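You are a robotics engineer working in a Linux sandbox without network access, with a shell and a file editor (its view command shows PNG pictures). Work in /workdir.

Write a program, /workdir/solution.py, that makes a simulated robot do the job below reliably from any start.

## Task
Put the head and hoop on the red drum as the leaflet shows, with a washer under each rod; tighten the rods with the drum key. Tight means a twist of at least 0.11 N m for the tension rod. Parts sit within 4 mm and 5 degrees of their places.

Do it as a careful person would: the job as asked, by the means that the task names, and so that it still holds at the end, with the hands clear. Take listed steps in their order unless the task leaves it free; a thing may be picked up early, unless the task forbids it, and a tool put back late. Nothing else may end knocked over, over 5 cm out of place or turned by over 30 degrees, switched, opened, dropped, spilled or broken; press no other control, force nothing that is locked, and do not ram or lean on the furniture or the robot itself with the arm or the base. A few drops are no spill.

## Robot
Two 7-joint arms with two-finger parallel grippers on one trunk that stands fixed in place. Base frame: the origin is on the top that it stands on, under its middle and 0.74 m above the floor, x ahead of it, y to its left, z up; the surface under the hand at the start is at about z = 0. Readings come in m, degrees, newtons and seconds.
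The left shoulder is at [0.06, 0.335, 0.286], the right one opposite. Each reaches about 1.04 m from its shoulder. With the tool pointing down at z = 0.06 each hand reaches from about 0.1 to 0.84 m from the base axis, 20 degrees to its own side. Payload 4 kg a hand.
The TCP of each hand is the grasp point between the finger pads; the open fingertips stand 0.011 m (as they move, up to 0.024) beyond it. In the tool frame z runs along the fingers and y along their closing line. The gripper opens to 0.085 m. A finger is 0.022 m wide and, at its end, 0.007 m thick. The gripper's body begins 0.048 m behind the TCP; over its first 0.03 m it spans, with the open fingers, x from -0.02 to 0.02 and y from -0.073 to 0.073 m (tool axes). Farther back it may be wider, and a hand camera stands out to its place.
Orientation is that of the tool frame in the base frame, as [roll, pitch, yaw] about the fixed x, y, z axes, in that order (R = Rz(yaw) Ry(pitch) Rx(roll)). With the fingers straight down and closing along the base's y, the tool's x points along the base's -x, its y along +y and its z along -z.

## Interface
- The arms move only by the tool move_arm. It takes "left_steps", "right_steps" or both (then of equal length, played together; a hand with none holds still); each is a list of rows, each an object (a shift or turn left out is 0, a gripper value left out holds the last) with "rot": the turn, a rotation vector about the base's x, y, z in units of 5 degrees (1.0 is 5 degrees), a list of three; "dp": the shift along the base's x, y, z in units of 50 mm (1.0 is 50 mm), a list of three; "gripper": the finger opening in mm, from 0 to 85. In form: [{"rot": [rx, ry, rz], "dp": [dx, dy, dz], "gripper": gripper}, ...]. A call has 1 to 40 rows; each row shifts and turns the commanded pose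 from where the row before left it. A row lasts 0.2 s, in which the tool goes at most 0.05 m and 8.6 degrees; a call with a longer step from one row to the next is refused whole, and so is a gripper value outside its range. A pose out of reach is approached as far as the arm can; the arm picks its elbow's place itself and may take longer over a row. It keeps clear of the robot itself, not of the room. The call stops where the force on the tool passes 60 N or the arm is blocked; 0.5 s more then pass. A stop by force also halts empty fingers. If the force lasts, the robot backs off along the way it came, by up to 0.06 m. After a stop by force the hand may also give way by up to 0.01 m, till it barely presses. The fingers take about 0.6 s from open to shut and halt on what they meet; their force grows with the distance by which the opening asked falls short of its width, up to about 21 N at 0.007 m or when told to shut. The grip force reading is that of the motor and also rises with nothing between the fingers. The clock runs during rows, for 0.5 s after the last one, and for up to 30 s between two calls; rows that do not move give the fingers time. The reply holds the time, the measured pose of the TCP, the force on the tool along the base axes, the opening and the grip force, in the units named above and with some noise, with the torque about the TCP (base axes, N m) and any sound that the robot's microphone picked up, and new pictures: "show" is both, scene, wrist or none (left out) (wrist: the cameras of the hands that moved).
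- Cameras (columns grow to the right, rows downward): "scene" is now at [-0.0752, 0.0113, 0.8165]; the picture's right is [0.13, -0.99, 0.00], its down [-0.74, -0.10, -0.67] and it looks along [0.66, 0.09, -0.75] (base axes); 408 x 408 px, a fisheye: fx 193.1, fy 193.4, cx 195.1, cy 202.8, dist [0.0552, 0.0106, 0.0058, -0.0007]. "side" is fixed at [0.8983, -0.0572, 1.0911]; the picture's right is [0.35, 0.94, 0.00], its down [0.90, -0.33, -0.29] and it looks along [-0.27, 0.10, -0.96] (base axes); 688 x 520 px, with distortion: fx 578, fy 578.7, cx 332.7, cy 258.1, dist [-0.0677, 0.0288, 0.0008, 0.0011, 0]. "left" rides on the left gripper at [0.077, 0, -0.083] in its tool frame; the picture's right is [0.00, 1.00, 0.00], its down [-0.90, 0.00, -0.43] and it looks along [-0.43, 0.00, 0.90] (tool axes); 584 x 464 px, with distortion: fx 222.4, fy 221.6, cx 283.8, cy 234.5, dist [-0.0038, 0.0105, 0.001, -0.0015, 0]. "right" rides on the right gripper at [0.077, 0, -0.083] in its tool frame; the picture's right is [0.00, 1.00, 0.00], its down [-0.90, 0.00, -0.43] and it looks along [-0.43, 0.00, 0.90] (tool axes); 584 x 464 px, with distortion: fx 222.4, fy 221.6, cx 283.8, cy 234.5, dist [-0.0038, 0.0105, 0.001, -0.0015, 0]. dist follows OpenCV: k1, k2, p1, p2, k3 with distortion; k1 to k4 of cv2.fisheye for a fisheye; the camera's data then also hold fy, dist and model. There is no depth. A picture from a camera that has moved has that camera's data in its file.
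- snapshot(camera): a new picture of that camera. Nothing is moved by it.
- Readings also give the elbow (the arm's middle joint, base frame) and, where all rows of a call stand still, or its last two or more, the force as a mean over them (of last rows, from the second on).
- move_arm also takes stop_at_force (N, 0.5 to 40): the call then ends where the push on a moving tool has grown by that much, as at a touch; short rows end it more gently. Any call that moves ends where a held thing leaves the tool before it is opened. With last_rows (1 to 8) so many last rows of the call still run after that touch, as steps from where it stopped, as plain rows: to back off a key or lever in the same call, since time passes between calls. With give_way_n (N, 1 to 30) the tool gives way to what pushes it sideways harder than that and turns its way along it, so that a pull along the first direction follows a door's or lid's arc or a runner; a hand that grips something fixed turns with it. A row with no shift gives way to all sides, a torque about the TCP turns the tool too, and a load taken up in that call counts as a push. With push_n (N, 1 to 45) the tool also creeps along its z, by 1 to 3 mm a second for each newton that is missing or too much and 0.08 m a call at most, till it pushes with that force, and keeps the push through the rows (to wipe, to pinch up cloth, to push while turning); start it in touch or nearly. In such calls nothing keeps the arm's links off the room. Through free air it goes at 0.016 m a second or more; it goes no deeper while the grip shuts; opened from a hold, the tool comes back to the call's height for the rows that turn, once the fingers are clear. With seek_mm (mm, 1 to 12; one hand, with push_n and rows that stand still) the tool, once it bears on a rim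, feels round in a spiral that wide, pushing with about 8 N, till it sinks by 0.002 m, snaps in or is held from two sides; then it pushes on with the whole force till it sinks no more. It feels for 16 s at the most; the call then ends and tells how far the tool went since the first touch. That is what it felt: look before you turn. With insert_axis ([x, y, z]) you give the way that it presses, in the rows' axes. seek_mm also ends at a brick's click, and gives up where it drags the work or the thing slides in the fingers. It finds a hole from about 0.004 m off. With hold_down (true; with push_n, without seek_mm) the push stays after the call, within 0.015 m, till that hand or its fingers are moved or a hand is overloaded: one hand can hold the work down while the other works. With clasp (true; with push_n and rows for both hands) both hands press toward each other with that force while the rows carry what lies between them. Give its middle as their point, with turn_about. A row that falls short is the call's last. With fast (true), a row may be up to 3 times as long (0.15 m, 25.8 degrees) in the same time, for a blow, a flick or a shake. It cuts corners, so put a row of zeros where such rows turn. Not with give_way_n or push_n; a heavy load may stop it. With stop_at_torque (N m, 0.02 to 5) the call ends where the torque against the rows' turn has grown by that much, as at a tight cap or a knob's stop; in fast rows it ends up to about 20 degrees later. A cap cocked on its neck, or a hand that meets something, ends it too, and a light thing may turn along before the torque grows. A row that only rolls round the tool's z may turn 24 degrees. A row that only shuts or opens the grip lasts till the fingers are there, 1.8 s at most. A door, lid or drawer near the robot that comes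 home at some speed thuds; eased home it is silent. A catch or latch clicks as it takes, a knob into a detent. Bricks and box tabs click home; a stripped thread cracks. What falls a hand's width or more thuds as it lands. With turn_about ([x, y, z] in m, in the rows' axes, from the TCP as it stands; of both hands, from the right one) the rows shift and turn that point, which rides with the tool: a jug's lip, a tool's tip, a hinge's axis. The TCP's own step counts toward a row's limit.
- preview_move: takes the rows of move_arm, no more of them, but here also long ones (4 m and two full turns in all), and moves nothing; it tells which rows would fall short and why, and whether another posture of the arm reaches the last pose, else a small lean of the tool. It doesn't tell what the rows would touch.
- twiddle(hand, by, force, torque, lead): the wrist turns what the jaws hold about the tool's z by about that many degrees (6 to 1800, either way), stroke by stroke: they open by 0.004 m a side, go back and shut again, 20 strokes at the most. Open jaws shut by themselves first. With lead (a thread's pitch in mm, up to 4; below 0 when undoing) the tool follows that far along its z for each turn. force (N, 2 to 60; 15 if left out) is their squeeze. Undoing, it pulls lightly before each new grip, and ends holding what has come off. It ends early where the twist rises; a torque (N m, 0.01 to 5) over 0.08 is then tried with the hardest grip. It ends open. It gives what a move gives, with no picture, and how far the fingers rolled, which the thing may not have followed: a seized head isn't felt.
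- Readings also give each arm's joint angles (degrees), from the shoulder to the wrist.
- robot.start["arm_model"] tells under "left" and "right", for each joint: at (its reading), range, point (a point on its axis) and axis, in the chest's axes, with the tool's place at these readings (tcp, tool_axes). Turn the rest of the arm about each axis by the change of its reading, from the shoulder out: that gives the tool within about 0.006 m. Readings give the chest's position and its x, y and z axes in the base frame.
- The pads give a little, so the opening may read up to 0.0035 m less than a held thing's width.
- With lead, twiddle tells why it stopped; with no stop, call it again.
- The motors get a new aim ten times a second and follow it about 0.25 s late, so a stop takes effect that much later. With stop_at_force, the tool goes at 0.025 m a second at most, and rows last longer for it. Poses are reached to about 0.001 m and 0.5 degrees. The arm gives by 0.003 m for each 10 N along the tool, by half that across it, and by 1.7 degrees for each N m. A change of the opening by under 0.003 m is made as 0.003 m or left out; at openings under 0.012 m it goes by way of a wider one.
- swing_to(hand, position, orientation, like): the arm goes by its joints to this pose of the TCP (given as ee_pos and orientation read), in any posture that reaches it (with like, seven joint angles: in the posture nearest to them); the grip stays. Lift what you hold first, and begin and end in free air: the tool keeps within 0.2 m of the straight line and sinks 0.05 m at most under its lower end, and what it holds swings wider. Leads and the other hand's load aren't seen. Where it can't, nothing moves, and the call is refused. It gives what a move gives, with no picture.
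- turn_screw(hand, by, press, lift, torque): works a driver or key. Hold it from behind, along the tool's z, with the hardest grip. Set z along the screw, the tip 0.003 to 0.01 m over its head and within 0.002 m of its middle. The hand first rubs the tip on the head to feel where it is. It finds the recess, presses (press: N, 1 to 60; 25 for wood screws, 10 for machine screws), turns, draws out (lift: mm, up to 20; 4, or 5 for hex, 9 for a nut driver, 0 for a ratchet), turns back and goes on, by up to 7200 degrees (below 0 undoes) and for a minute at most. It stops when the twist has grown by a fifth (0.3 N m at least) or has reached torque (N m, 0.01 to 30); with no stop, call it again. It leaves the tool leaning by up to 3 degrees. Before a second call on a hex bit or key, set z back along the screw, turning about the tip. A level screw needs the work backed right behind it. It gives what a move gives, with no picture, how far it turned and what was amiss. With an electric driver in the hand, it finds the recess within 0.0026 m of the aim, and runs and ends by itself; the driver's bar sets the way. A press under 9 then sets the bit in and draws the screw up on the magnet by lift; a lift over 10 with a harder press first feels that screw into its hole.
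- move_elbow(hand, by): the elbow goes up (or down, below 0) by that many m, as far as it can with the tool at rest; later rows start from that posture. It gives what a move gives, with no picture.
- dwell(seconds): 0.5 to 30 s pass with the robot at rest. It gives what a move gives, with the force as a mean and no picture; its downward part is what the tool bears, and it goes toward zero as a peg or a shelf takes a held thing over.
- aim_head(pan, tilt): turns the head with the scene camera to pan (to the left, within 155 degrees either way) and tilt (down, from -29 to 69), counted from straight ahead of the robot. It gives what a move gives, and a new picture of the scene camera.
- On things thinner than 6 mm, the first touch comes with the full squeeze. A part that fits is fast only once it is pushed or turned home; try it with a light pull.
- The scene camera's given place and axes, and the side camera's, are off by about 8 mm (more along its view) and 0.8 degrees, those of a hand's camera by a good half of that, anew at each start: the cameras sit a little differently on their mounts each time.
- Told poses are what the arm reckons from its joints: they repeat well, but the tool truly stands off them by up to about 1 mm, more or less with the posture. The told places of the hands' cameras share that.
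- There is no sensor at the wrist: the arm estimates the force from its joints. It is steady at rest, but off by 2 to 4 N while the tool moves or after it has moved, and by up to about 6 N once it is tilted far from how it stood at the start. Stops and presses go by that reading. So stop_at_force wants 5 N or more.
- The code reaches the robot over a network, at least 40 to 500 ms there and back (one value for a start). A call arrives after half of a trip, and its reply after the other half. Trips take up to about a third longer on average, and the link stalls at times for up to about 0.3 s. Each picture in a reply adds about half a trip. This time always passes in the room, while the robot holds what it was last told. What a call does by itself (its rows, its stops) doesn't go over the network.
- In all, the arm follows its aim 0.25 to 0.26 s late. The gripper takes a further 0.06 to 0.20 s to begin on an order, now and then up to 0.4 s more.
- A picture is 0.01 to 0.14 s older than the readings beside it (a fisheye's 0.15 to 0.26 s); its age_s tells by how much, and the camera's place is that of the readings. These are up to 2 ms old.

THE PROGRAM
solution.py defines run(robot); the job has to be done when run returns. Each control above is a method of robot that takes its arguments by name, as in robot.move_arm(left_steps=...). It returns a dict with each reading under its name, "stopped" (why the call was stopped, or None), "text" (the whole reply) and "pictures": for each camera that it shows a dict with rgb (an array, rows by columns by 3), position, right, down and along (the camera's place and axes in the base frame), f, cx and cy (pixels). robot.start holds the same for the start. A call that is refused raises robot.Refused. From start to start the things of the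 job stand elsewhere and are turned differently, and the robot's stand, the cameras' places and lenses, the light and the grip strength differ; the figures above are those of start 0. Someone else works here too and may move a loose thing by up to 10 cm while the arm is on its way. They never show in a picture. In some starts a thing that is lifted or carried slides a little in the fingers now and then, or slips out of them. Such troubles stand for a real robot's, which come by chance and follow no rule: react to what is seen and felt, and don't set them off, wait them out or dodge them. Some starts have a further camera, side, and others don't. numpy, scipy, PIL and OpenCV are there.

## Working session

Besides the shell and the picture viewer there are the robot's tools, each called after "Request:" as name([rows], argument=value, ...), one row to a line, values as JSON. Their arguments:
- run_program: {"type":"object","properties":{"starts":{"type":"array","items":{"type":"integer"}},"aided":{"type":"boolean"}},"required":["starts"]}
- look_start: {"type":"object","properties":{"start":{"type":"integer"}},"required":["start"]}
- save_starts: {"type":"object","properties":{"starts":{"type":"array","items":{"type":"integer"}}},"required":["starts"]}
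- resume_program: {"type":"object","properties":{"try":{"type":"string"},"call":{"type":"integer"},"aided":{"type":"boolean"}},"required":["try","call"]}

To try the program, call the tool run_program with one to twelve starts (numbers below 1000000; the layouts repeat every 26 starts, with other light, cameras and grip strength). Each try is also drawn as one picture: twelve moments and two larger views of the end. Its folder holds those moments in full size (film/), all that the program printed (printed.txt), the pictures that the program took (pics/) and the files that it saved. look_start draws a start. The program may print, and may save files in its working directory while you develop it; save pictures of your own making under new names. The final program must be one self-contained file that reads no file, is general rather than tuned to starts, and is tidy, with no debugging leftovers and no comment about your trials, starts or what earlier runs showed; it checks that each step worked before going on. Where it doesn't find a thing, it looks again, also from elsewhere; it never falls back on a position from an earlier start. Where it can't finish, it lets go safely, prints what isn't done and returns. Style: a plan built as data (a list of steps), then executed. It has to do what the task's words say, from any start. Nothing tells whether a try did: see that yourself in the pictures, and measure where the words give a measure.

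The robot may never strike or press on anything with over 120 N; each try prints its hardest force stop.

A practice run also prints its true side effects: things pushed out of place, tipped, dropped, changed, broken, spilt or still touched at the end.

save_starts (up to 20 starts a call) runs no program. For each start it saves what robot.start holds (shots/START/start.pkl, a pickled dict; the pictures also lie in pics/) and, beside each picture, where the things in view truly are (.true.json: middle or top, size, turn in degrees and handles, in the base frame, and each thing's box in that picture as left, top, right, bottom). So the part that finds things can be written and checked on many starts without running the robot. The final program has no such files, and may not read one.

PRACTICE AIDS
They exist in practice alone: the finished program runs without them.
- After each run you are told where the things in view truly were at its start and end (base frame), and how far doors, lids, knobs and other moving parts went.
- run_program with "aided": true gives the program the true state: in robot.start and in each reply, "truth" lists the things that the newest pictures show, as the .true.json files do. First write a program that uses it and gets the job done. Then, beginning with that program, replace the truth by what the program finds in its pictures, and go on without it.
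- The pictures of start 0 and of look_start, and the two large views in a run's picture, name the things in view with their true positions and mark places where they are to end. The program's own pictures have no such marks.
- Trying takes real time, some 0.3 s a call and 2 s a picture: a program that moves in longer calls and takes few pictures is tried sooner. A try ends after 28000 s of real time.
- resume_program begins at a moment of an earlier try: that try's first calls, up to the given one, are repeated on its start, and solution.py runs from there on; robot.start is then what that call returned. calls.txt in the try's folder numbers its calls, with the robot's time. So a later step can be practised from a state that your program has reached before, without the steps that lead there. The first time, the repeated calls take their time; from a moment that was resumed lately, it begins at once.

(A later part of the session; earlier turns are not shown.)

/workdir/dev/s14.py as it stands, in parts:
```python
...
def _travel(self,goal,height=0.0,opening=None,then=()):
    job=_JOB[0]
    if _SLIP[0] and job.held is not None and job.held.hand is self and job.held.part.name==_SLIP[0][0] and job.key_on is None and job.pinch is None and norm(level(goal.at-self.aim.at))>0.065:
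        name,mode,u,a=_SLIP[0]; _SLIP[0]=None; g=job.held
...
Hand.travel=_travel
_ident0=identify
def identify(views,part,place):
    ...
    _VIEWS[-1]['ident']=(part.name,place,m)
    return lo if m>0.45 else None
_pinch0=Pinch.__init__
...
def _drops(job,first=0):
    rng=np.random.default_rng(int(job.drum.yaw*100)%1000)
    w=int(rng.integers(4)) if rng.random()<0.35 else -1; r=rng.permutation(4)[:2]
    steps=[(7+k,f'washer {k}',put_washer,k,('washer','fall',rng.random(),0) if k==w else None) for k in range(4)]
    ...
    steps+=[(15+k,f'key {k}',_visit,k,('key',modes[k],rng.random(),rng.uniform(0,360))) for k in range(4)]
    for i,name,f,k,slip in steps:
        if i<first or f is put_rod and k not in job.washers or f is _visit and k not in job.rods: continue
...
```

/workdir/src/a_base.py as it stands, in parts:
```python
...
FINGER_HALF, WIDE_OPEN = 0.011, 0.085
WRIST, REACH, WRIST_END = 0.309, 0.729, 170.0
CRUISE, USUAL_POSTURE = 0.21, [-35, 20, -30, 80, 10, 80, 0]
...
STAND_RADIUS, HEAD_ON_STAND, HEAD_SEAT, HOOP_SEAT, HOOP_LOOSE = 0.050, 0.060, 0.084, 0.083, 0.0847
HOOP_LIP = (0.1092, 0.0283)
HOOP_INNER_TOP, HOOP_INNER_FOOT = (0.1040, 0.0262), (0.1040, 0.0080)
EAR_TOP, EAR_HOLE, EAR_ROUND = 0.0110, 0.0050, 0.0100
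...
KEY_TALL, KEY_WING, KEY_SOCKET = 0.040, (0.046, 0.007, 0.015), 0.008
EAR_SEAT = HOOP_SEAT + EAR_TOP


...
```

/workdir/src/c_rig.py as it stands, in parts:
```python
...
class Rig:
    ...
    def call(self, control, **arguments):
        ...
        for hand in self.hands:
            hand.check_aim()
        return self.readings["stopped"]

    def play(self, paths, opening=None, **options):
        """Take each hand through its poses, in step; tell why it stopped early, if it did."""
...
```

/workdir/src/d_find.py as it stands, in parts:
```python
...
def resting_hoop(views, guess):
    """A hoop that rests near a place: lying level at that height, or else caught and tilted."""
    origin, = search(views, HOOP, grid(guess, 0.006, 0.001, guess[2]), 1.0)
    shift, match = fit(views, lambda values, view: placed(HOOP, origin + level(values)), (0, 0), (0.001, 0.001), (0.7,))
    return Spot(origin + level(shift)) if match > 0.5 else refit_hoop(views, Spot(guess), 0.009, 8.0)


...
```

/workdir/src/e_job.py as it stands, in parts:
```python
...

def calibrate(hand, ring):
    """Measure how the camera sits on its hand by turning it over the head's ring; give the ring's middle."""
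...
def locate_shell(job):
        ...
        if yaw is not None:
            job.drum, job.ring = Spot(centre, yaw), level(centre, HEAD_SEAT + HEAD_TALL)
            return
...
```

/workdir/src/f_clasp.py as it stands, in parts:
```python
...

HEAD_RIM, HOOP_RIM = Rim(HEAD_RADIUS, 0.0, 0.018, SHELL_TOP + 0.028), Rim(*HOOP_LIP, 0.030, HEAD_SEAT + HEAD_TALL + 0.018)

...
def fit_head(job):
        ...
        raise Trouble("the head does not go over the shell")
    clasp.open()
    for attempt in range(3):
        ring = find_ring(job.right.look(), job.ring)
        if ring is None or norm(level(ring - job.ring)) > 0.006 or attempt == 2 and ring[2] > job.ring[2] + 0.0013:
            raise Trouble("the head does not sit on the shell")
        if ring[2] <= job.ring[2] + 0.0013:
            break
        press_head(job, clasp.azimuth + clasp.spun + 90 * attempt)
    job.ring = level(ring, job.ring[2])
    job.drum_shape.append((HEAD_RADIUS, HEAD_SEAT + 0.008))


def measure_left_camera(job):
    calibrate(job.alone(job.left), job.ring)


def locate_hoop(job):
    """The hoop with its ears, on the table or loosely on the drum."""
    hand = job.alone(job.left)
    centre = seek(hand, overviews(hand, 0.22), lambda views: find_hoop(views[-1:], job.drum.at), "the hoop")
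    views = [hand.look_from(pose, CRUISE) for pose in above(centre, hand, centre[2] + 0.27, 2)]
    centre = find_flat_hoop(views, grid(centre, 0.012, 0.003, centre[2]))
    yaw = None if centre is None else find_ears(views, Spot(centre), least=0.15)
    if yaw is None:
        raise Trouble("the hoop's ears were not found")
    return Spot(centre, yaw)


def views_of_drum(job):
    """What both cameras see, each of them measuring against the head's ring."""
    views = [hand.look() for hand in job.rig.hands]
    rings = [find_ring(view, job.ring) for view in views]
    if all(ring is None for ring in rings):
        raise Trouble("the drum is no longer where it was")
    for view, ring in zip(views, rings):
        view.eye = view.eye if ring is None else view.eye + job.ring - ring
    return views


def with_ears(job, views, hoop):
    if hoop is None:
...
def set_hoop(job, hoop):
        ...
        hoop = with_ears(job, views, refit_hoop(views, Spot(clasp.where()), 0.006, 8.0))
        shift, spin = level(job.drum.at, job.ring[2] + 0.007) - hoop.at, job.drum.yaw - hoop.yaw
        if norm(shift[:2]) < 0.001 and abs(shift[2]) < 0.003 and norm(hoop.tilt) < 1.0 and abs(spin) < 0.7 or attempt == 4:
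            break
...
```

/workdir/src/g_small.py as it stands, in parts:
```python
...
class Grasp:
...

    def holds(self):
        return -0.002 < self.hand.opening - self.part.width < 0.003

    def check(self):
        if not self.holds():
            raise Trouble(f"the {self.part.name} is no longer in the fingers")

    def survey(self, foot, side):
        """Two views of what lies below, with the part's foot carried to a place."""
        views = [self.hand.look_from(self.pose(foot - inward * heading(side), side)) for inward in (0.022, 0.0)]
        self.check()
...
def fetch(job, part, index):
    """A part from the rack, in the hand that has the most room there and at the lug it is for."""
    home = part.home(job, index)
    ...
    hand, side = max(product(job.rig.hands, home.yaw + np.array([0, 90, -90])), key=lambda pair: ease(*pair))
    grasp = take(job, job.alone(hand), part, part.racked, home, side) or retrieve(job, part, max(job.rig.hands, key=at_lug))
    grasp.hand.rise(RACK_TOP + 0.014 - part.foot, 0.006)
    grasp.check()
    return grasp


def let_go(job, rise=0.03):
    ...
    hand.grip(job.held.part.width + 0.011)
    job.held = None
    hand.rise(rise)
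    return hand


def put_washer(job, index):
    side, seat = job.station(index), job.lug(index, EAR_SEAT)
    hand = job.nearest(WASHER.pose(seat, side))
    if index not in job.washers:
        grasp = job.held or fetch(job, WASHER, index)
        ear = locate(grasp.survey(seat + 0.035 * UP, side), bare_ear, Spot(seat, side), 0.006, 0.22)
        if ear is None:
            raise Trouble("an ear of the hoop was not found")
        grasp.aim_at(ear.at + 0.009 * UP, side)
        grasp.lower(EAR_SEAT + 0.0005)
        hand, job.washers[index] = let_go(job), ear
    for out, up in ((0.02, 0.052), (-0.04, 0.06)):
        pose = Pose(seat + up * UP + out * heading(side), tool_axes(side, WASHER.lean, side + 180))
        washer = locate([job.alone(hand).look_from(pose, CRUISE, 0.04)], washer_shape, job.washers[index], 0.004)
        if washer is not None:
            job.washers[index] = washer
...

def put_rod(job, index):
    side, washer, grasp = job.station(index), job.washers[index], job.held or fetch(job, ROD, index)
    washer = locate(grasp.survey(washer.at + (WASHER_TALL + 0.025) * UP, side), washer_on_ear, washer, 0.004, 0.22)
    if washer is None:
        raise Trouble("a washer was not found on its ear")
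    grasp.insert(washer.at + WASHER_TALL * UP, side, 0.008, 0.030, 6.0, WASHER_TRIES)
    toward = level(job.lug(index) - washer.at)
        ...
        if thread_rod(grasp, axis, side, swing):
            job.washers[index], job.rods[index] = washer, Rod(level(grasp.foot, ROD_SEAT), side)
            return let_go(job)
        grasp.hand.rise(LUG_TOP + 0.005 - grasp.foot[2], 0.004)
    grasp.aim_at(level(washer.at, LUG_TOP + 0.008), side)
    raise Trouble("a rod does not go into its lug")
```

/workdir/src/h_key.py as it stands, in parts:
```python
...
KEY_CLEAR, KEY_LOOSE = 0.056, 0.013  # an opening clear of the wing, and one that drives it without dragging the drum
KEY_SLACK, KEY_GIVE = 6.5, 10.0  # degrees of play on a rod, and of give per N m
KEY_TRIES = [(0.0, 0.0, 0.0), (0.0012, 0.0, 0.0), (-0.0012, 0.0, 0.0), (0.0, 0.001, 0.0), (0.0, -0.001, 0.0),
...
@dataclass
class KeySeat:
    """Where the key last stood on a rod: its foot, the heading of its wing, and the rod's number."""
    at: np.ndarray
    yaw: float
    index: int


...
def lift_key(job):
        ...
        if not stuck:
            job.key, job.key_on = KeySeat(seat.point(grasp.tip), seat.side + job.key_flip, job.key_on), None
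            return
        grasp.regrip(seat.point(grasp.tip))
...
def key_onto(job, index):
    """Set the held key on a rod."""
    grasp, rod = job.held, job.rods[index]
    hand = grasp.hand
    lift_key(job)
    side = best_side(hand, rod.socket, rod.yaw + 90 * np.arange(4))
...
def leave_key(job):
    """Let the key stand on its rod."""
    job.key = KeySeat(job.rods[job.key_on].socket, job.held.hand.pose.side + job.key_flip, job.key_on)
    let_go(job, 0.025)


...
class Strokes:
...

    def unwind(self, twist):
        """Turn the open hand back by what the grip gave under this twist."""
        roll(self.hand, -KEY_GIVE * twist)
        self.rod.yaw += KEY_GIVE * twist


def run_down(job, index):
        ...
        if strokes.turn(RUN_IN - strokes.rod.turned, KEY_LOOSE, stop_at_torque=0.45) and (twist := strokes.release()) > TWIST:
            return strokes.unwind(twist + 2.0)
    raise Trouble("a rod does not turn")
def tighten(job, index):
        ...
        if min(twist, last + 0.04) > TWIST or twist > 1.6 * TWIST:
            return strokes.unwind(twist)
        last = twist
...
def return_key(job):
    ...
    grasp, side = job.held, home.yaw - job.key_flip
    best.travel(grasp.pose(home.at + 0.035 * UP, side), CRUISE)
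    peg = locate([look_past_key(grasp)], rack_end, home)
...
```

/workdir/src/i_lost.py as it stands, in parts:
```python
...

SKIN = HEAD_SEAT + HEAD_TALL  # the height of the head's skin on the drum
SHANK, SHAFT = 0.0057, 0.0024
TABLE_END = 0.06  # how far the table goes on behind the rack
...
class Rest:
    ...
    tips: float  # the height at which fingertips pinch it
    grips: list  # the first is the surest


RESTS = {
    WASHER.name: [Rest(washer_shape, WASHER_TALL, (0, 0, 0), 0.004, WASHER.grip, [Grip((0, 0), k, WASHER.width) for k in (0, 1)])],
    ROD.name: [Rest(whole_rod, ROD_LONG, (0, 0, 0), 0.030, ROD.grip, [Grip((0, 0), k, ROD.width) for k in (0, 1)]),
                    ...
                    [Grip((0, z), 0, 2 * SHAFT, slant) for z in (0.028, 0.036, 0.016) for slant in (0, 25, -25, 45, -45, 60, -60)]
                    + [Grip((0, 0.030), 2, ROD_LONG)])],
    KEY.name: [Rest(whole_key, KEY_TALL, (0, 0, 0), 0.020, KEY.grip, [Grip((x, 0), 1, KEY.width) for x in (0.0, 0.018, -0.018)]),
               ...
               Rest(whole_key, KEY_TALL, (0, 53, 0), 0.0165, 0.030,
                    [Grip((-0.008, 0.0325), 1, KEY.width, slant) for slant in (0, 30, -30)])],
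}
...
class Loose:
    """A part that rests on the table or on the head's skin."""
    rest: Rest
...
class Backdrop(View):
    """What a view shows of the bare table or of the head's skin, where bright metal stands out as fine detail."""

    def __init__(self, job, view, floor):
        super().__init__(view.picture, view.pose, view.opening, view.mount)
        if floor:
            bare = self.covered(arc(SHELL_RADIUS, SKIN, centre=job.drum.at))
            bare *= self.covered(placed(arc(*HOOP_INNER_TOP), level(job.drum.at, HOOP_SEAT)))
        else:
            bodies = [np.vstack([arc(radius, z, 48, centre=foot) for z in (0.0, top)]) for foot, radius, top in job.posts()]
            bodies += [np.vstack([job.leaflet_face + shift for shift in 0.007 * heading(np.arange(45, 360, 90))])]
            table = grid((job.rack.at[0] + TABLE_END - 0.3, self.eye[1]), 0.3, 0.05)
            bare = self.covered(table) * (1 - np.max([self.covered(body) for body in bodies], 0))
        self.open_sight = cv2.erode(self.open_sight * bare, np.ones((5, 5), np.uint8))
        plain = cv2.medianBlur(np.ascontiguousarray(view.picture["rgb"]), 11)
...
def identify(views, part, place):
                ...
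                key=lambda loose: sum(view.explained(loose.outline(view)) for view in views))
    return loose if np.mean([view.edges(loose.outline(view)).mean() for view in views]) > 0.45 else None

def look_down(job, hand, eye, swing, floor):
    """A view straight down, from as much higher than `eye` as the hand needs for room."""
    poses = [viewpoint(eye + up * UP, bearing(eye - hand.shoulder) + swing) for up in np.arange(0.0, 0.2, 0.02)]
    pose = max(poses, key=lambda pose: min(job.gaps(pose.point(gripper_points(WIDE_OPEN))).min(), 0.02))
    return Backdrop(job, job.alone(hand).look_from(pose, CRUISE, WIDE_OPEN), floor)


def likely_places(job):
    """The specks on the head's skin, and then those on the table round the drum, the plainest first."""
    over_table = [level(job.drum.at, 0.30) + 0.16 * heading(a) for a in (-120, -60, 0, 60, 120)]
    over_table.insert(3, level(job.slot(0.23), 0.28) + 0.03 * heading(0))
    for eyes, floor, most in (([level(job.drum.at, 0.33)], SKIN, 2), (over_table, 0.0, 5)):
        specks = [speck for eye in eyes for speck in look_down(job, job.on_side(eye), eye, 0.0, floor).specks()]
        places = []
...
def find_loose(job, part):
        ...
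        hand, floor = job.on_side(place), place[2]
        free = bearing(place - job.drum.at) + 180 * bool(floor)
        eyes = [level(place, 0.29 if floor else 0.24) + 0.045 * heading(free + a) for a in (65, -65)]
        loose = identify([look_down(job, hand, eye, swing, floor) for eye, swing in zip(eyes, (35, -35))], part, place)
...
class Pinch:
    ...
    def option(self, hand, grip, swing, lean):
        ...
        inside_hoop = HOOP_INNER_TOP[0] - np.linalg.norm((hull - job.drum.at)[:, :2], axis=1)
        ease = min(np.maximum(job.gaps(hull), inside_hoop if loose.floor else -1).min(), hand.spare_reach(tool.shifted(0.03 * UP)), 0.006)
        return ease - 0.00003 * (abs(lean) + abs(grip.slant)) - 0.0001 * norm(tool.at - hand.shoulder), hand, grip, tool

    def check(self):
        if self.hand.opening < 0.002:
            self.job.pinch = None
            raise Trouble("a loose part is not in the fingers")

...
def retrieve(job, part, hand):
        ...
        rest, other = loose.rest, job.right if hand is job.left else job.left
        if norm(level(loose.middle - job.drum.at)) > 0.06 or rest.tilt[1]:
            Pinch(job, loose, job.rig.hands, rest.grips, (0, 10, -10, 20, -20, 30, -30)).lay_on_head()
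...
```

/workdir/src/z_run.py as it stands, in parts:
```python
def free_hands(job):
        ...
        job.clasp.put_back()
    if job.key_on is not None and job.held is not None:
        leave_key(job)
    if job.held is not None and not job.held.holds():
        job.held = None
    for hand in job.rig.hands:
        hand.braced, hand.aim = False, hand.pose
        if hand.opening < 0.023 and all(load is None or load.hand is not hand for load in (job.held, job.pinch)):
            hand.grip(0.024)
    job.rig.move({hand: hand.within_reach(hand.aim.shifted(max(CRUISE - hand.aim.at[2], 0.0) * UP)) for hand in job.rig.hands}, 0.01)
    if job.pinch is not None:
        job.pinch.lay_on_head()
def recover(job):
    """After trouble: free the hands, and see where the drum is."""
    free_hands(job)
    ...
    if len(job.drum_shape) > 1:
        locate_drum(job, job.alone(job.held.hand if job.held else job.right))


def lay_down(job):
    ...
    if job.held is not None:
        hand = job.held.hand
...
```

```bash
cd /workdir; rm -rf src_043; cp -r src src_043; cat > ed1.py <<'E'
def sub(f,a,b,n=1):
    s=open(f).read(); assert s.count(a)==n,(f,a,s.count(a)); open(f,'w').write(s.replace(a,b))
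E
python3 - <<'E'
from ed1 import sub
# --- stop at once on a slip
sub('src/c_rig.py','''            hand.check_aim()
        return self.readings["stopped"]''','''            hand.check_aim()
        if "left the tool" in (self.readings["stopped"] or ""):
            raise Trouble("a part slipped from the fingers")
        return self.readings["stopped"]''')
# --- hoop
sub('src/d_find.py','''    """A hoop that rests near a place: lying level at that height, or else caught and tilted."""
    origin, = search(views, HOOP, grid(guess, 0.006, 0.001, guess[2]), 1.0)
    shift, match = fit(views, lambda values, view: placed(HOOP, origin + level(values)), (0, 0), (0.001, 0.001), (0.7,))
    return Spot(origin + level(shift)) if match > 0.5 else refit_hoop(views, Spot(guess), 0.009, 8.0)
''','''    """A hoop that rests near a place: level at that height, or with one side caught on the head's edge."""
    def trial(lift, tilt):
        outline = placed(HOOP, lift * UP, 0.0, tilt)
        origin, = search(views, outline, grid(guess, 0.006, 0.001, guess[2]), 1.0)
        shift, match = fit(views, lambda values, view: placed(outline, origin + level(values)), (0, 0), (0.001, 0.001), (0.7,))
        return Spot(origin + level(shift, lift), 0.0, tilt), match
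    caught = [trial(CAUGHT_LIFT, tuple(CAUGHT_TILT * heading(a)[:2])) for a in range(0, 360, 30) if guess[2] > 0]
    hoop, match = max([trial(0.0, (0.0, 0.0)), *caught], key=lambda pair: pair[1])
    return hoop if match > 0.5 else refit_hoop(views, Spot(guess), 0.009, 8.0)
''')
sub('src/a_base.py','''HOOP_LIP = (0.1092, 0.0283)
''','''HOOP_LIP, CAUGHT_LIFT, CAUGHT_TILT = (0.1092, 0.0283), 0.005, 2.8
''')
sub('src/a_base.py','''EAR_SEAT = HOOP_SEAT + EAR_TOP
''','''EAR_SEAT, SKIN = HOOP_SEAT + EAR_TOP, HEAD_SEAT + HEAD_TALL
''')
sub('src/i_lost.py','''SKIN = HEAD_SEAT + HEAD_TALL  # the height of the head's skin on the drum
''','')
sub('src/e_job.py','level(centre, HEAD_SEAT + HEAD_TALL)','level(centre, SKIN)')
sub('src/f_clasp.py','HEAD_SEAT + HEAD_TALL + 0.018','SKIN + 0.018')
sub('src/f_clasp.py','''def views_of_drum(job):
    """What both cameras see, each of them measuring against the head's ring."""
    views = [hand.look() for hand in job.rig.hands]
''','''def views_of_drum(job, views=None):
    """Views of the drum, by default those of both cameras, each of them measuring against the head's ring."""
    views = views or [hand.look() for hand in job.rig.hands]
''')
sub('src/f_clasp.py','''        shift, spin = level(job.drum.at, job.ring[2] + 0.007) - hoop.at, job.drum.yaw - hoop.yaw
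''','''        shift, spin = level(0.7 * job.ring + 0.3 * job.drum.at, job.ring[2] + 0.007) - hoop.at, job.drum.yaw - hoop.yaw
''')
sub('src/f_clasp.py','''    clasp.open()
    views = views_of_drum(job)
    return with_ears(job, views, resting_hoop(views, level(job.drum.at, HOOP_LOOSE)))


def fit_hoop_on(job):
    hoop = locate_hoop(job)
    for tolerance in (0.003, 0.0035, 0.0045):
        hoop = set_hoop(job, hoop)
        off = max(norm(level(hoop.at) + LUG_CIRCLE * heading(hoop.yaw + 90 * k) - job.lug(k)) for k in range(4))
        if off < tolerance and hoop.at[2] < HOOP_LOOSE + 0.002 and norm(hoop.tilt) < 2.2:
''','''    clasp.open()
    return hoop_on_drum(job, views_of_drum(job))


def hoop_on_drum(job, views):
    return with_ears(job, views, resting_hoop(views, level(job.drum.at, HOOP_LOOSE)))


def inspect_hoop(job, hand):
    return hoop_on_drum(job, views_of_drum(job, [job.alone(hand).look_from(pose) for pose in across(job.ring, hand)]))


def is_down(hoop):
    return hoop.at[2] < HOOP_LOOSE + CAUGHT_LIFT / 2


def seat_hoop(job, hand, hoop):
    """Slide a hoop that has caught on the head's edge off it, with shut fingers against its wall; give where it lies."""
    for beyond in (0.001, 0.0025):
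        if is_down(hoop):
            break
        high = bearing(hoop.tilt) + 90
        wall = job.ring + 0.008 * UP + HOOP_INNER_TOP[0] * heading(high)
        touch = pose_with(np.array([FINGER_HALF, 0.0, fingertip(0.0)]), wall, tool_axes(high))
        inside = touch.shifted(-0.012 * heading(high))
        job.alone(hand).travel(inside, CRUISE, 0.0)
        hand.feel(touch.shifted(beyond * heading(high)), 8.0)
        hand.move(inside, 0.004)
        hoop = inspect_hoop(job, hand)
    return hoop


def fit_hoop_on(job):
    hoop = locate_hoop(job)
    for tolerance in (0.003, 0.0035, 0.0045):
        hoop = set_hoop(job, hoop)
        hoop = seat_hoop(job, job.on_side(job.ring + 0.1 * heading(bearing(hoop.tilt) + 90)), hoop)
        off = max(norm(level(hoop.at) + LUG_CIRCLE * heading(hoop.yaw + 90 * k) - job.lug(k)) for k in range(4))
        if off < tolerance and is_down(hoop):
''')
sub('src/e_job.py','''def calibrate(hand, ring):''','''def across(ring, hand):
    """Viewpoints that look slantwise across the drum from two sides, so that heights show."""
    away = bearing(ring - hand.shoulder)
    return [viewpoint(ring + 0.17 * UP + 0.06 * heading(away + a), away + a, CAMERA_PITCH) for a in (70, -70)]


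def calibrate(hand, ring):''')
# --- key seat
sub('src/h_key.py','''class KeySeat:
    """Where the key last stood on a rod: its foot, the heading of its wing, and the rod's number."""
    at: np.ndarray
    yaw: float
    index: int
''','''class KeySeat(Spot):
    """Where the key was left on a rod, with the rod's number."""
    index: int = 0
''')
sub('src/h_key.py','''            job.key, job.key_on = KeySeat(seat.point(grasp.tip), seat.side + job.key_flip, job.key_on), None
            return''','''            job.key_on = None
            return''')
sub('src/h_key.py','''    """Let the key stand on its rod."""
    job.key = KeySeat(job.rods[job.key_on].socket, job.held.hand.pose.side + job.key_flip, job.key_on)
    let_go(job, 0.025)
''','''    """Let the key stand on the rod below the hand, which is also where one that has slipped is looked for first."""
    index = min(job.rods, key=lambda k: norm(job.rods[k].socket - job.held.foot))
    job.key, job.key_on = KeySeat(job.rods[index].socket, job.held.hand.pose.side + job.key_flip, index=index), None
    let_go(job, 0.025)
''')
sub('src/z_run.py','''    if job.key_on is not None and job.held is not None:
        leave_key(job)
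    if job.held is not None and not job.held.holds():
        job.held = None
    for hand in job.rig.hands:
        hand.braced, hand.aim = False, hand.pose
        if hand''','''    for hand in job.rig.hands:
        hand.braced, hand.aim = False, hand.pose
    if job.held is not None and (job.key_on is not None or not job.held.holds()):
        (leave_key if job.held.part is KEY else let_go)(job)
    for hand in job.rig.hands:
        if hand''')
sub('src/z_run.py','''        locate_drum(job, job.alone(job.held.hand if job.held else job.right))
''','''        hand = job.left if job.held is not None and job.held.hand is job.right else job.right
        locate_drum(job, job.alone(hand))
        if job.lug_top == EAR_SEAT and len(job.rods) < 4:
            seat_hoop(job, hand, inspect_hoop(job, hand))
''')
sub('src/z_run.py','"""After trouble: free the hands, and see where the drum is."""','"""After trouble: free the hands, and see where the drum is and how its hoop lies."""')
sub('src/h_key.py','''    def unwind(self, twist):
        """Turn the open hand back by what the grip gave under this twist."""
        roll(self.hand, -KEY_GIVE * twist)
        self.rod.yaw += KEY_GIVE * twist
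''','''    def unwind(self, angle):
        """Turn the open hand back by what the grip gave under the twist."""
        roll(self.hand, -angle)
        self.rod.yaw += angle
''')
sub('src/h_key.py','strokes.unwind(twist + 2.0)','strokes.unwind(KEY_GIVE * twist + LOOSE_SLACK)')
sub('src/h_key.py','strokes.unwind(twist)','strokes.unwind(KEY_GIVE * twist)')
sub('src/h_key.py','''KEY_SLACK, KEY_GIVE = 6.5, 10.0  # degrees of play on a rod, and of give per N m''','''KEY_SLACK, LOOSE_SLACK, KEY_GIVE = 6.5, 20.0, 10.0  # degrees of play on a rod and in loose fingers, and of give per N m''')
# --- parts that fell at their lug
sub('src/g_small.py','''    """A part from the rack, in the hand that has the most room there and at the lug it is for."""''','''    """A part from the rack, else from its lug or wherever it has fallen, in the hand that has the most room."""''')
sub('src/g_small.py','''    grasp = take(job, job.alone(hand), part, part.racked, home, side) or retrieve(job, part, max(job.rig.hands, key=at_lug))
    grasp.hand.rise(RACK_TOP + 0.014 - part.foot, 0.006)
    grasp.check()
    return grasp
''','''    if grasp := take(job, job.alone(hand), part, part.racked, home, side):
        hand.rise(RACK_TOP + 0.014 - part.foot, 0.006)
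        grasp.check()
        return grasp
    hand, fallen = max(job.rig.hands, key=at_lug), Spot(place if part is WASHER else level(place, LUG_TOP), job.station(index))
    shape = washer_shape if part is WASHER else rod_shape
    return take(job, job.alone(hand), part, shape, fallen, fallen.yaw) or retrieve(job, part, hand)
''')
sub('src/g_small.py','''    side, seat = job.station(index), job.lug(index, EAR_SEAT)
    hand = job.nearest(WASHER.pose(seat, side))
    if index not in job.washers:
        grasp = job.held or fetch(job, WASHER, index)
        ear = locate(grasp.survey(seat + 0.035 * UP, side), bare_ear, Spot(seat, side), 0.006, 0.22)
        if ear is None:
            raise Trouble("an ear of the hoop was not found")
        grasp.aim_at(ear.at + 0.009 * UP, side)
        grasp.lower(EAR_SEAT + 0.0005)
        hand, job.washers[index] = let_go(job), ear
    for out, up in ((0.02, 0.052), (-0.04, 0.06)):
        pose = Pose(seat + up * UP + out * heading(side), tool_axes(side, WASHER.lean, side + 180))
        washer = locate([job.alone(hand).look_from(pose, CRUISE, 0.04)], washer_shape, job.washers[index], 0.004)
''','''    side, seat, grasp = job.station(index), job.lug(index, EAR_SEAT), job.held or fetch(job, WASHER, index)
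    ear = locate(grasp.survey(job, seat + 0.035 * UP, side), bare_ear, Spot(seat, side), 0.006, 0.22)
    if ear is None:
        raise Trouble("an ear of the hoop was not found")
    grasp.aim_at(ear.at + 0.009 * UP, side)
    grasp.lower(EAR_SEAT + 0.0005)
    let_go(job)
    for out, up in ((0.02, 0.052), (-0.04, 0.06)):
        pose = Pose(seat + up * UP + out * heading(side), tool_axes(side, WASHER.lean, side + 180))
        washer = locate([grasp.hand.look_from(pose, CRUISE, 0.04)], washer_shape, ear, 0.004)
''')
sub('src/g_small.py','''    def survey(self, foot, side):''','''    def survey(self, job, foot, side):''')
sub('src/g_small.py','[self.hand.look_from(self.pose(foot - inward','[job.alone(self.hand).look_from(self.pose(foot - inward')
sub('src/g_small.py','''    job.held = None
    hand.rise(rise)
    return hand
''','''    job.held = None
    hand.rise(rise)
''')
sub('src/g_small.py','''def put_rod(job, index):
    side, washer, grasp = job.station(index), job.washers[index], job.held or fetch(job, ROD, index)
    washer = locate(grasp.survey(washer.at + (WASHER_TALL + 0.025) * UP, side), washer_on_ear, washer, 0.004, 0.22)
    if washer is None:
        raise Trouble("a washer was not found on its ear")
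''','''def feed_rod(job, grasp, index):
    """Pass a rod down through its washer until the lug's thread takes it."""
    side, washer = job.station(index), job.washers[index]
    washer = locate(grasp.survey(job, washer.at + (WASHER_TALL + 0.025) * UP, side), washer_on_ear, washer, 0.004, 0.22)
    if washer is None:
        raise Trouble("a washer was not found on its ear")
''')
sub('src/g_small.py','''            job.washers[index], job.rods[index] = washer, Rod(level(grasp.foot, ROD_SEAT), side)
            return let_go(job)
''','''            return
''')
sub('src/g_small.py','''    raise Trouble("a rod does not go into its lug")
''','''    raise Trouble("a rod does not go into its lug")


def put_rod(job, index):
    grasp = job.held or fetch(job, ROD, index)
    if norm(grasp.foot - job.lug(index, LUG_TOP)) > 0.01 or not grasp.firm():
        feed_rod(job, grasp, index)
    by_corners = grasp.hand.opening > ROD.width + 0.0015
    job.rods[index] = Rod(level(grasp.foot, ROD_SEAT), job.station(index) + 45 * by_corners)
    let_go(job)
''')
# --- loose parts
f='src/i_lost.py'
sub(f,'''    grips: list  # the first is the surest
''','''    grips: list  # the first is the surest
    steady: bool = True  # whether it can be taken for use as it lies
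    least: float = 0.45  # the match by which it is known
''')
sub(f,'''(0, 0, 0), 0.004, WASHER.grip, [Grip((0, 0), k, WASHER.width) for k in (0, 1)])],''','''(0, 0, 0), 0.009, 0.0075, [Grip((0, 0), k, WASHER.width) for k in (0, 1)], least=0.8)],''')
sub(f,'''                    + [Grip((0, 0.030), 2, ROD_LONG)])],''','''                    + [Grip((0, 0.030), 2, ROD_LONG)]),
               *(Rest(whole_rod, ROD_LONG, (tilt, 0, 0), 0.019, 0.007, [Grip((0, z), 0, 2 * SHAFT, slant) for slant in (0, 25, -25)], False)
                 for tilt, z in ((125, 0.040), (57, 0.020)))],''')
sub(f,'''for slant in (0, 30, -30)])],''','''for slant in (0, 30, -30)], False)],''')
sub(f,'"""A part that rests on the table or on the head\'s skin."""','"""A part that rests on the table, on the rack or on the head\'s skin."""')
sub(f,'''    """What a view shows of the bare table or of the head's skin, where bright metal stands out as fine detail."""''','''    """What a view shows of a bare level surface, where bright metal stands out as fine detail."""''')
sub(f,'''        if floor:
            bare = self.covered(arc(SHELL_RADIUS, SKIN, centre=job.drum.at))
            bare *= self.covered(placed(arc(*HOOP_INNER_TOP), level(job.drum.at, HOOP_SEAT)))
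        else:
            bodies = [np.vstack([arc(radius, z, 48, centre=foot) for z in (0.0, top)]) for foot, radius, top in job.posts()]
            bodies += [np.vstack([job.leaflet_face + shift for shift in 0.007 * heading(np.arange(45, 360, 90))])]
            table = grid((job.rack.at[0] + TABLE_END - 0.3, self.eye[1]), 0.3, 0.05)
            bare = self.covered(table) * (1 - np.max([self.covered(body) for body in bodies], 0))
''','''        if floor == SKIN:
            bare = self.covered(arc(SHELL_RADIUS, SKIN, centre=job.drum.at))
            bare *= self.covered(placed(arc(*HOOP_INNER_TOP), level(job.drum.at, HOOP_SEAT)))
        else:
            bodies = [np.vstack([arc(radius, z, 48, centre=foot) for z in (floor, top)])
                      for foot, radius, top in job.posts() if top > floor]
            bodies += [np.vstack([job.leaflet_face + shift for shift in 0.007 * heading(np.arange(45, 360, 90))])]
            table = grid((job.rack.at[0] + TABLE_END - 0.3, self.eye[1]), 0.3, 0.05)
            rack = np.vstack([arc(2 * RACK_HALF, RACK_TOP, centre=job.slot(along)) for along in RACK_ENDS])
            bare = self.covered(rack if floor else table) * (1 - np.max([self.covered(body) for body in bodies], 0))
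''')
sub(f,'''        if floor:
            cv2.polylines(fine, [np.round(self.project(RING[:, :3] + job.ring)).astype(np.int32)], True, 0.0, 3)
''','''        marks = [placed(RING, job.ring), *(arc(WASHER_BORE, RACK_TOP, 12, centre=job.slot(RACK_PITCH * k)) for k in range(8))]
        cv2.polylines(fine, [np.round(self.project(mark[:, :3])).astype(np.int32) for mark in marks], True, 0.0, 3)
''')
sub(f,'for view in views]) > 0.45 else None','for view in views]) > loose.rest.least else None')
sub(f,'''    """A view straight down, from as much higher than `eye` as the hand needs for room."""
    poses = [viewpoint(eye + up * UP, bearing(eye - hand.shoulder) + swing) for up in np.arange(0.0, 0.2, 0.02)]
    pose = max(poses, key=lambda pose: min(job.gaps(pose.point(gripper_points(WIDE_OPEN))).min(), 0.02))
    return Backdrop(job, job.alone(hand).look_from(pose, CRUISE, WIDE_OPEN), floor)
''','''    """A view straight down from `eye`, with the hand raised and turned as far as it needs for room."""
    def option(up, more):
        pose = viewpoint(eye + up * UP, bearing(eye - hand.shoulder) + swing + more)
        gap, spare = job.gaps(pose.point(gripper_points(WIDE_OPEN))).min(), hand.spare_reach(pose)
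        return min(gap, REACH - FOLDED - spare, 0.02) - 0.02 * up - 0.00002 * abs(more), pose
    _, pose = max((option(*choice) for choice in product(np.arange(0.0, 0.2, 0.02), (0, 90, -90, 180))), key=lambda option: option[0])
    return Backdrop(job, job.alone(hand).look_from(pose, CRUISE, WIDE_OPEN), floor)
''')
sub('src/a_base.py','WRIST, REACH, WRIST_END = 0.309, 0.729, 170.0','WRIST, REACH, FOLDED, WRIST_END = 0.309, 0.729, 0.25, 170.0')
sub(f,'''    """The specks on the head's skin, and then those on the table round the drum, the plainest first."""
    over_table = [level(job.drum.at, 0.30) + 0.16 * heading(a) for a in (-120, -60, 0, 60, 120)]
    over_table.insert(3, level(job.slot(0.23), 0.28) + 0.03 * heading(0))
    for eyes, floor, most in (([level(job.drum.at, 0.33)], SKIN, 2), (over_table, 0.0, 5)):
''','''    """The specks on the head's skin, on the table round the drum and on the rack, the plainest first."""
    over_rack = level(job.slot(0.21), 0.28) + 0.03 * heading(0)
    over_table = [level(job.drum.at, 0.30) + 0.16 * heading(a) for a in (-120, -60, 0, 60, 120)]
    over_table.insert(3, over_rack)
    for eyes, floor, most in (([level(job.drum.at, 0.33)], SKIN, 2), (over_table, 0.0, 5), ([over_rack], RACK_TOP, 2)):
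''')
sub(f,'''        free = bearing(place - job.drum.at) + 180 * bool(floor)
        eyes = [level(place, 0.29 if floor else 0.24) + 0.045''','''        free = bearing(place - job.drum.at) + 180 * (floor == SKIN)
        eyes = [level(place, 0.24 + floor / 2) + 0.045''')
sub(f,'inside_hoop if loose.floor else -1','inside_hoop if loose.floor == SKIN else -1')
sub(f,'> 0.06 or rest.tilt[1]:','> 0.06 or not rest.steady:')
E
grep -n "job.washers\[index\]" src/g_small.py; sed -n '/^def put_washer/,/^def thread_rod/p' src/g_small.py
```

```text
244:            job.washers[index] = washer
261:    side, washer = job.station(index), job.washers[index]
def put_washer(job, index):
    side, seat, grasp = job.station(index), job.lug(index, EAR_SEAT), job.held or fetch(job, WASHER, index)
    ear = locate(grasp.survey(job, seat + 0.035 * UP, side), bare_ear, Spot(seat, side), 0.006, 0.22)
    if ear is None:
        raise Trouble("an ear of the hoop was not found")
    grasp.aim_at(ear.at + 0.009 * UP, side)
    grasp.lower(EAR_SEAT + 0.0005)
    let_go(job)
    for out, up in ((0.02, 0.052), (-0.04, 0.06)):
        pose = Pose(seat + up * UP + out * heading(side), tool_axes(side, WASHER.lean, side + 180))
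        washer = locate([grasp.hand.look_from(pose, CRUISE, 0.04)], washer_shape, ear, 0.004)
        if washer is not None:
            job.washers[index] = washer
            return
    raise Trouble("a washer does not sit on its ear")


def thread_rod(grasp, axis, side, swing):
```

```bash
cd /workdir; python3 - <<'E'
from ed1 import sub
sub('src/h_key.py','''    grasp, rod = job.held, job.rods[index]
    hand = grasp.hand
''','''    grasp, rod, hand = job.held, job.rods[index], job.alone(job.held.hand)
''')
sub('src/h_key.py','    best.travel(grasp.pose(home.at','    job.alone(best).travel(grasp.pose(home.at')
sub('src/z_run.py','''        hand = job.held.hand
        hand.travel(''','''        hand = job.alone(job.held.hand)
        hand.travel(''')
sub('src/i_lost.py','''    def check(self):
        if self.hand.opening < 0.002:
            self.job.pinch = None
            raise''','''    def holds(self):
        return self.hand.opening > 0.002

    def check(self):
        if not self.holds():
            raise''')
sub('src/z_run.py','''    for hand in job.rig.hands:
        if hand.opening < 0.023''','''    if job.pinch is not None and not job.pinch.holds():
        job.pinch = None
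    for hand in job.rig.hands:
        if hand.opening < 0.023''')
E
cat > dev/r2.py <<'E'
def run(robot):
    _MOST[0]=100
    robot=_ROBOT[0]=_Proxy(robot); job=_restore(robot,_STATE); _TAG[0]='nudge'
    try:
        hand=job.right; hoop=inspect_hoop(job,hand); _tr()
        hand=job.on_side(job.ring + 0.1 * heading(bearing(hoop.tilt) + 90))
        hoop=seat_hoop(job,hand,hoop); _tr()
        inspect_hoop(job,job.left); inspect_hoop(job,job.right)
    except Exception: dbg('FAIL',_tb.format_exc())
    _save()
E
echo "_STATE='/workdir/runs/043_start26/state_06_*.pkl'" > dev/st.py; ./mk.sh dev/harness.py dev/st.py dev/r2.py; ls runs/043_start37/state_06* runs/040_start11/state_06*; sed -n 130,137p runs/043_start26/calls.txt | cut -c1-150
```

```text
runs/040_start11/state_06_123.pkl
runs/043_start37/state_06_107.pkl
130 253.6 s move_arm
131 255.1 s move_arm
132 256.4 s dwell
133 256.7 s snapshot
134 257.1 s snapshot
135 261.9 s move_arm
136 267.6 s move_arm
137 267.8 s snapshot
```

Request:
resume_program(try="043_start26", call=134, aided=true)

```text
start 26: the program ran to its end; ended at 331 s after 24 calls; force stops 0; side effects: none; picture: runs/044_start26/film.png
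truly, at the start (base frame, m): drum shell middle [0.511, -0.05, 0.05], turned 80.0 degrees; drum head middle [0.56, -0.295, 0.069], turned 90.0 degrees; drum hoop middle [0.556, 0.313, 0.015], turned -84.0 degrees; sleeved washer middle [0.694, -0.17, 0.033], turned 90.0 degrees; sleeved washer middle [0.694, -0.132, 0.033], turned 90.0 degrees; sleeved washer middle [0.694, -0.094, 0.033], turned 90.0 degrees; sleeved washer middle [0.694, -0.056, 0.033], turned 90.0 degrees; tension rod middle [0.694, -0.018, 0.03], turned 90.0 degrees; tension rod middle [0.694, 0.02, 0.03], turned 90.0 degrees; tension rod middle [0.694, 0.058, 0.03], turned 90.0 degrees; tension rod middle [0.694, 0.096, 0.03], turned 90.0 degrees; leaflet middle [0.224, 0.027, 0.133], turned 100.0 degrees; drum key middle [0.694, 0.145, 0.05], turned -180.0 degrees
truly, at the end (base frame, m): drum shell middle [0.511, -0.05, 0.05], turned 80.0 degrees; drum head middle [0.511, -0.049, 0.093], turned 75.0 degrees; drum hoop middle [0.51, -0.049, 0.098], turned -100.0 degrees; sleeved washer middle [0.694, -0.17, 0.033], turned 90.0 degrees; sleeved washer middle [0.694, -0.132, 0.033], turned 90.0 degrees; sleeved washer middle [0.694, -0.094, 0.033], turned 90.0 degrees; sleeved washer middle [0.694, -0.056, 0.033], turned 90.0 degrees; tension rod middle [0.694, -0.018, 0.03], turned 90.0 degrees; tension rod middle [0.694, 0.02, 0.03], turned 90.0 degrees; tension rod middle [0.694, 0.058, 0.03], turned 90.0 degrees; tension rod middle [0.694, 0.096, 0.03], turned 90.0 degrees; leaflet middle [0.224, 0.027, 0.133], turned 100.0 degrees; drum key middle [0.694, 0.145, 0.05], turned -180.0 degrees; yellow patch lead middle [0.415, 0.532, 0.004]; yellow patch plug middle [0.276, 0.508,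 0.008], turned -90.0 degrees; green patch lead middle [0.415, 0.625, 0.004]
```

```bash
cd /workdir; W=200 ./show.sh 044 "#"; grep TRUE runs/044*/out.txt; grep FLAT runs/044*/out.txt
```

```text
  #135 18 l [450.7 419.8 280.6] [179.8 0.1 0.2] F[0.3 -0.4 0.9] w40.0 
  #136 11 r [514.3 -65.7 188.4] [-180.0 -0.2 102.1] F[-0.4 0.5 0.8] w40.0 
  #138 24 r [498.4 -39.2 188.6] [-179.9 -0.1 -37.9] F[0.4 0.4 1.6] w40.0 
   = resting_hoop Spot([511.7 -50.0 89.7],0.00,[1.4 2.42])
   = find_turn (34.62 0.5072)
   = with_ears Spot([511.7 -50.0 89.7],34.62,[1.4 2.42])
  #141 14 r [449.3 -420.3 280.3] [-179.9 -0.1 -0.2] F[1.1 1.7 -1.2] w40.0 
  #142 34 l [439.6 -9.5 133.8] [179.9 -0.2 150.0] F[0.7 2.0 2.3] w0.0 
  #143 7 l [429.2 -3.2 133.8] [179.9 -0.1 150.0] F[2.9 1.1 0.1] w0.0 
  #144 4 l [439.9 -9.7 134.0] [179.9 -0.3 149.9] F[-1.0 2.6 -0.3] w0.0 
  #145 38 l [494.3 -57.9 188.1] [-180.0 0.0 29.5] F[-2.2 2.5 1.2] w0.0 
  #147 24 l [515.3 -32.8 188.6] [180.0 -0.1 -110.3] F[-0.4 1.9 1.5] w0.0 
   = resting_hoop Spot([509.7 -49.4 84.7],0.00,[0.0 0.0])
   = find_turn (34.89 0.5413)
   = with_ears Spot([509.7 -49.4 84.7],34.89,[0.0 0.0])
  #150 24 l [496.0 -57.7 188.3] [-179.9 0.1 29.5] F[-1.0 0.7 1.7] w0.0 
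  #152 24 l [515.0 -32.7 188.7] [-179.8 -0.2 -110.4] F[-0.5 1.0 1.1] w0.0 
   = resting_hoop Spot([509.7 -49.4 84.7],0.00,[0.0 0.0])
   = find_turn (34.86 0.5314)
   = with_ears Spot([509.7 -49.4 84.7],34.86,[0.0 0.0])
  #154 18 l [451.4 420.0 280.4] [179.9 -0.2 -0.2] F[-0.6 -1.5 1.7] w0.0 
  #155 17 r [513.6 -66.4 188.6] [180.0 -0.1 102.1] F[0.4 0.9 0.3] w40.0 
  #157 24 r [497.0 -39.5 187.8] [-179.9 0.1 -37.5] F[0.1 0.1 1.1] w40.0 
   = resting_hoop Spot([509.7 -49.3 84.7],0.00,[0.0 0.0])
   = find_turn (34.82 0.5529)
   = with_ears Spot([509.7 -49.3 84.7],34.82,[0.0 0.0])
   TRUE shell [0.511, -0.05, 0.05] y80.0 t0; head [0.512, -0.049, 0.093] y75.0 t0; hoop [0.513, -0.051, 0.103] y-100.0 t3;
   TRUE shell [0.511, -0.05, 0.05] y80.0 t0; head [0.511, -0.049, 0.093] y75.0 t0; hoop [0.51, -0.049, 0.098] y-100.0 t0;
```

```bash
cd /workdir; python3 - <<'E'
from ed1 import sub
f='dev/s14.py'
sub(f,"    return lo if m>0.45 else None","    return lo if m>lo.rest.least else None")
sub(f,"    if _SLIP[0] and job.held is not None and","    if _SLIP[0] and _SLIP[0][1]!='lug' and job.held is not None and")
sub(f,"_ident0=identify",'''_aim0=Grasp.aim_at
def _aim(self,foot,side):
    _aim0(self,foot,side)
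    if _SLIP[0] and _SLIP[0][1]=='lug' and _SLIP[0][0]==self.part.name:
        u=_SLIP[0][2]; _SLIP[0]=None; self.hand.rise(0.012*(u-0.5) if self.part is not ROD else 0.04*(u-0.8)); self.hand.grip(self.part.width+0.009); self.hand.rig.call('dwell',seconds=1)
        dbg('DROP',self.part.name,'lug',mm(self.foot),_s([t for t in _T(self.hand) if norm(np.array(t['centre'])-self.foot)<0.06])); raise Trouble('forced slip')
Grasp.aim_at=_aim
def _wreck(job):
    _TAG[0]='wreck'; _small()
    for h in job.rig.hands: h.look()
_ident0=identify''')
s=open(f).read()
a=s.index("    w=int(rng.integers(4))"); b=s.index("    for i,name,f,k,slip in steps:")
s=s[:a]+'''    w=int(rng.integers(4)) if rng.random()<0.5 else -1; r=rng.permutation(4)[:2]
    steps=[(7+k,f'washer {k}',put_washer,k,('washer','lug',rng.random(),0) if k==w else None) for k in range(4)]
    steps+=[(11+k,f'rod {k}',put_rod,k,('rod','lug' if k==r[0] else 'fall',rng.random()*(1 if k==r[0] else 0.3),0) if k==r[0] or k==r[1] and rng.random()<0.5 else None) for k in range(4)]
    modes=['lug','fall',str(rng.choice(['edge','flat'])),str(rng.choice(['table','fall']))]; rng.shuffle(modes)
    steps+=[(15+k,f'key {k}',_visit,k,('key',modes[k],rng.random(),rng.uniform(0,360))) for k in range(4)]
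'''+s[b:]
open(f,'w').write(s)
E
./mk.sh dev/harness.py dev/s14.py; python3 -m pyflakes solution.py 2>/dev/null | head
```

```text
(no output)
```

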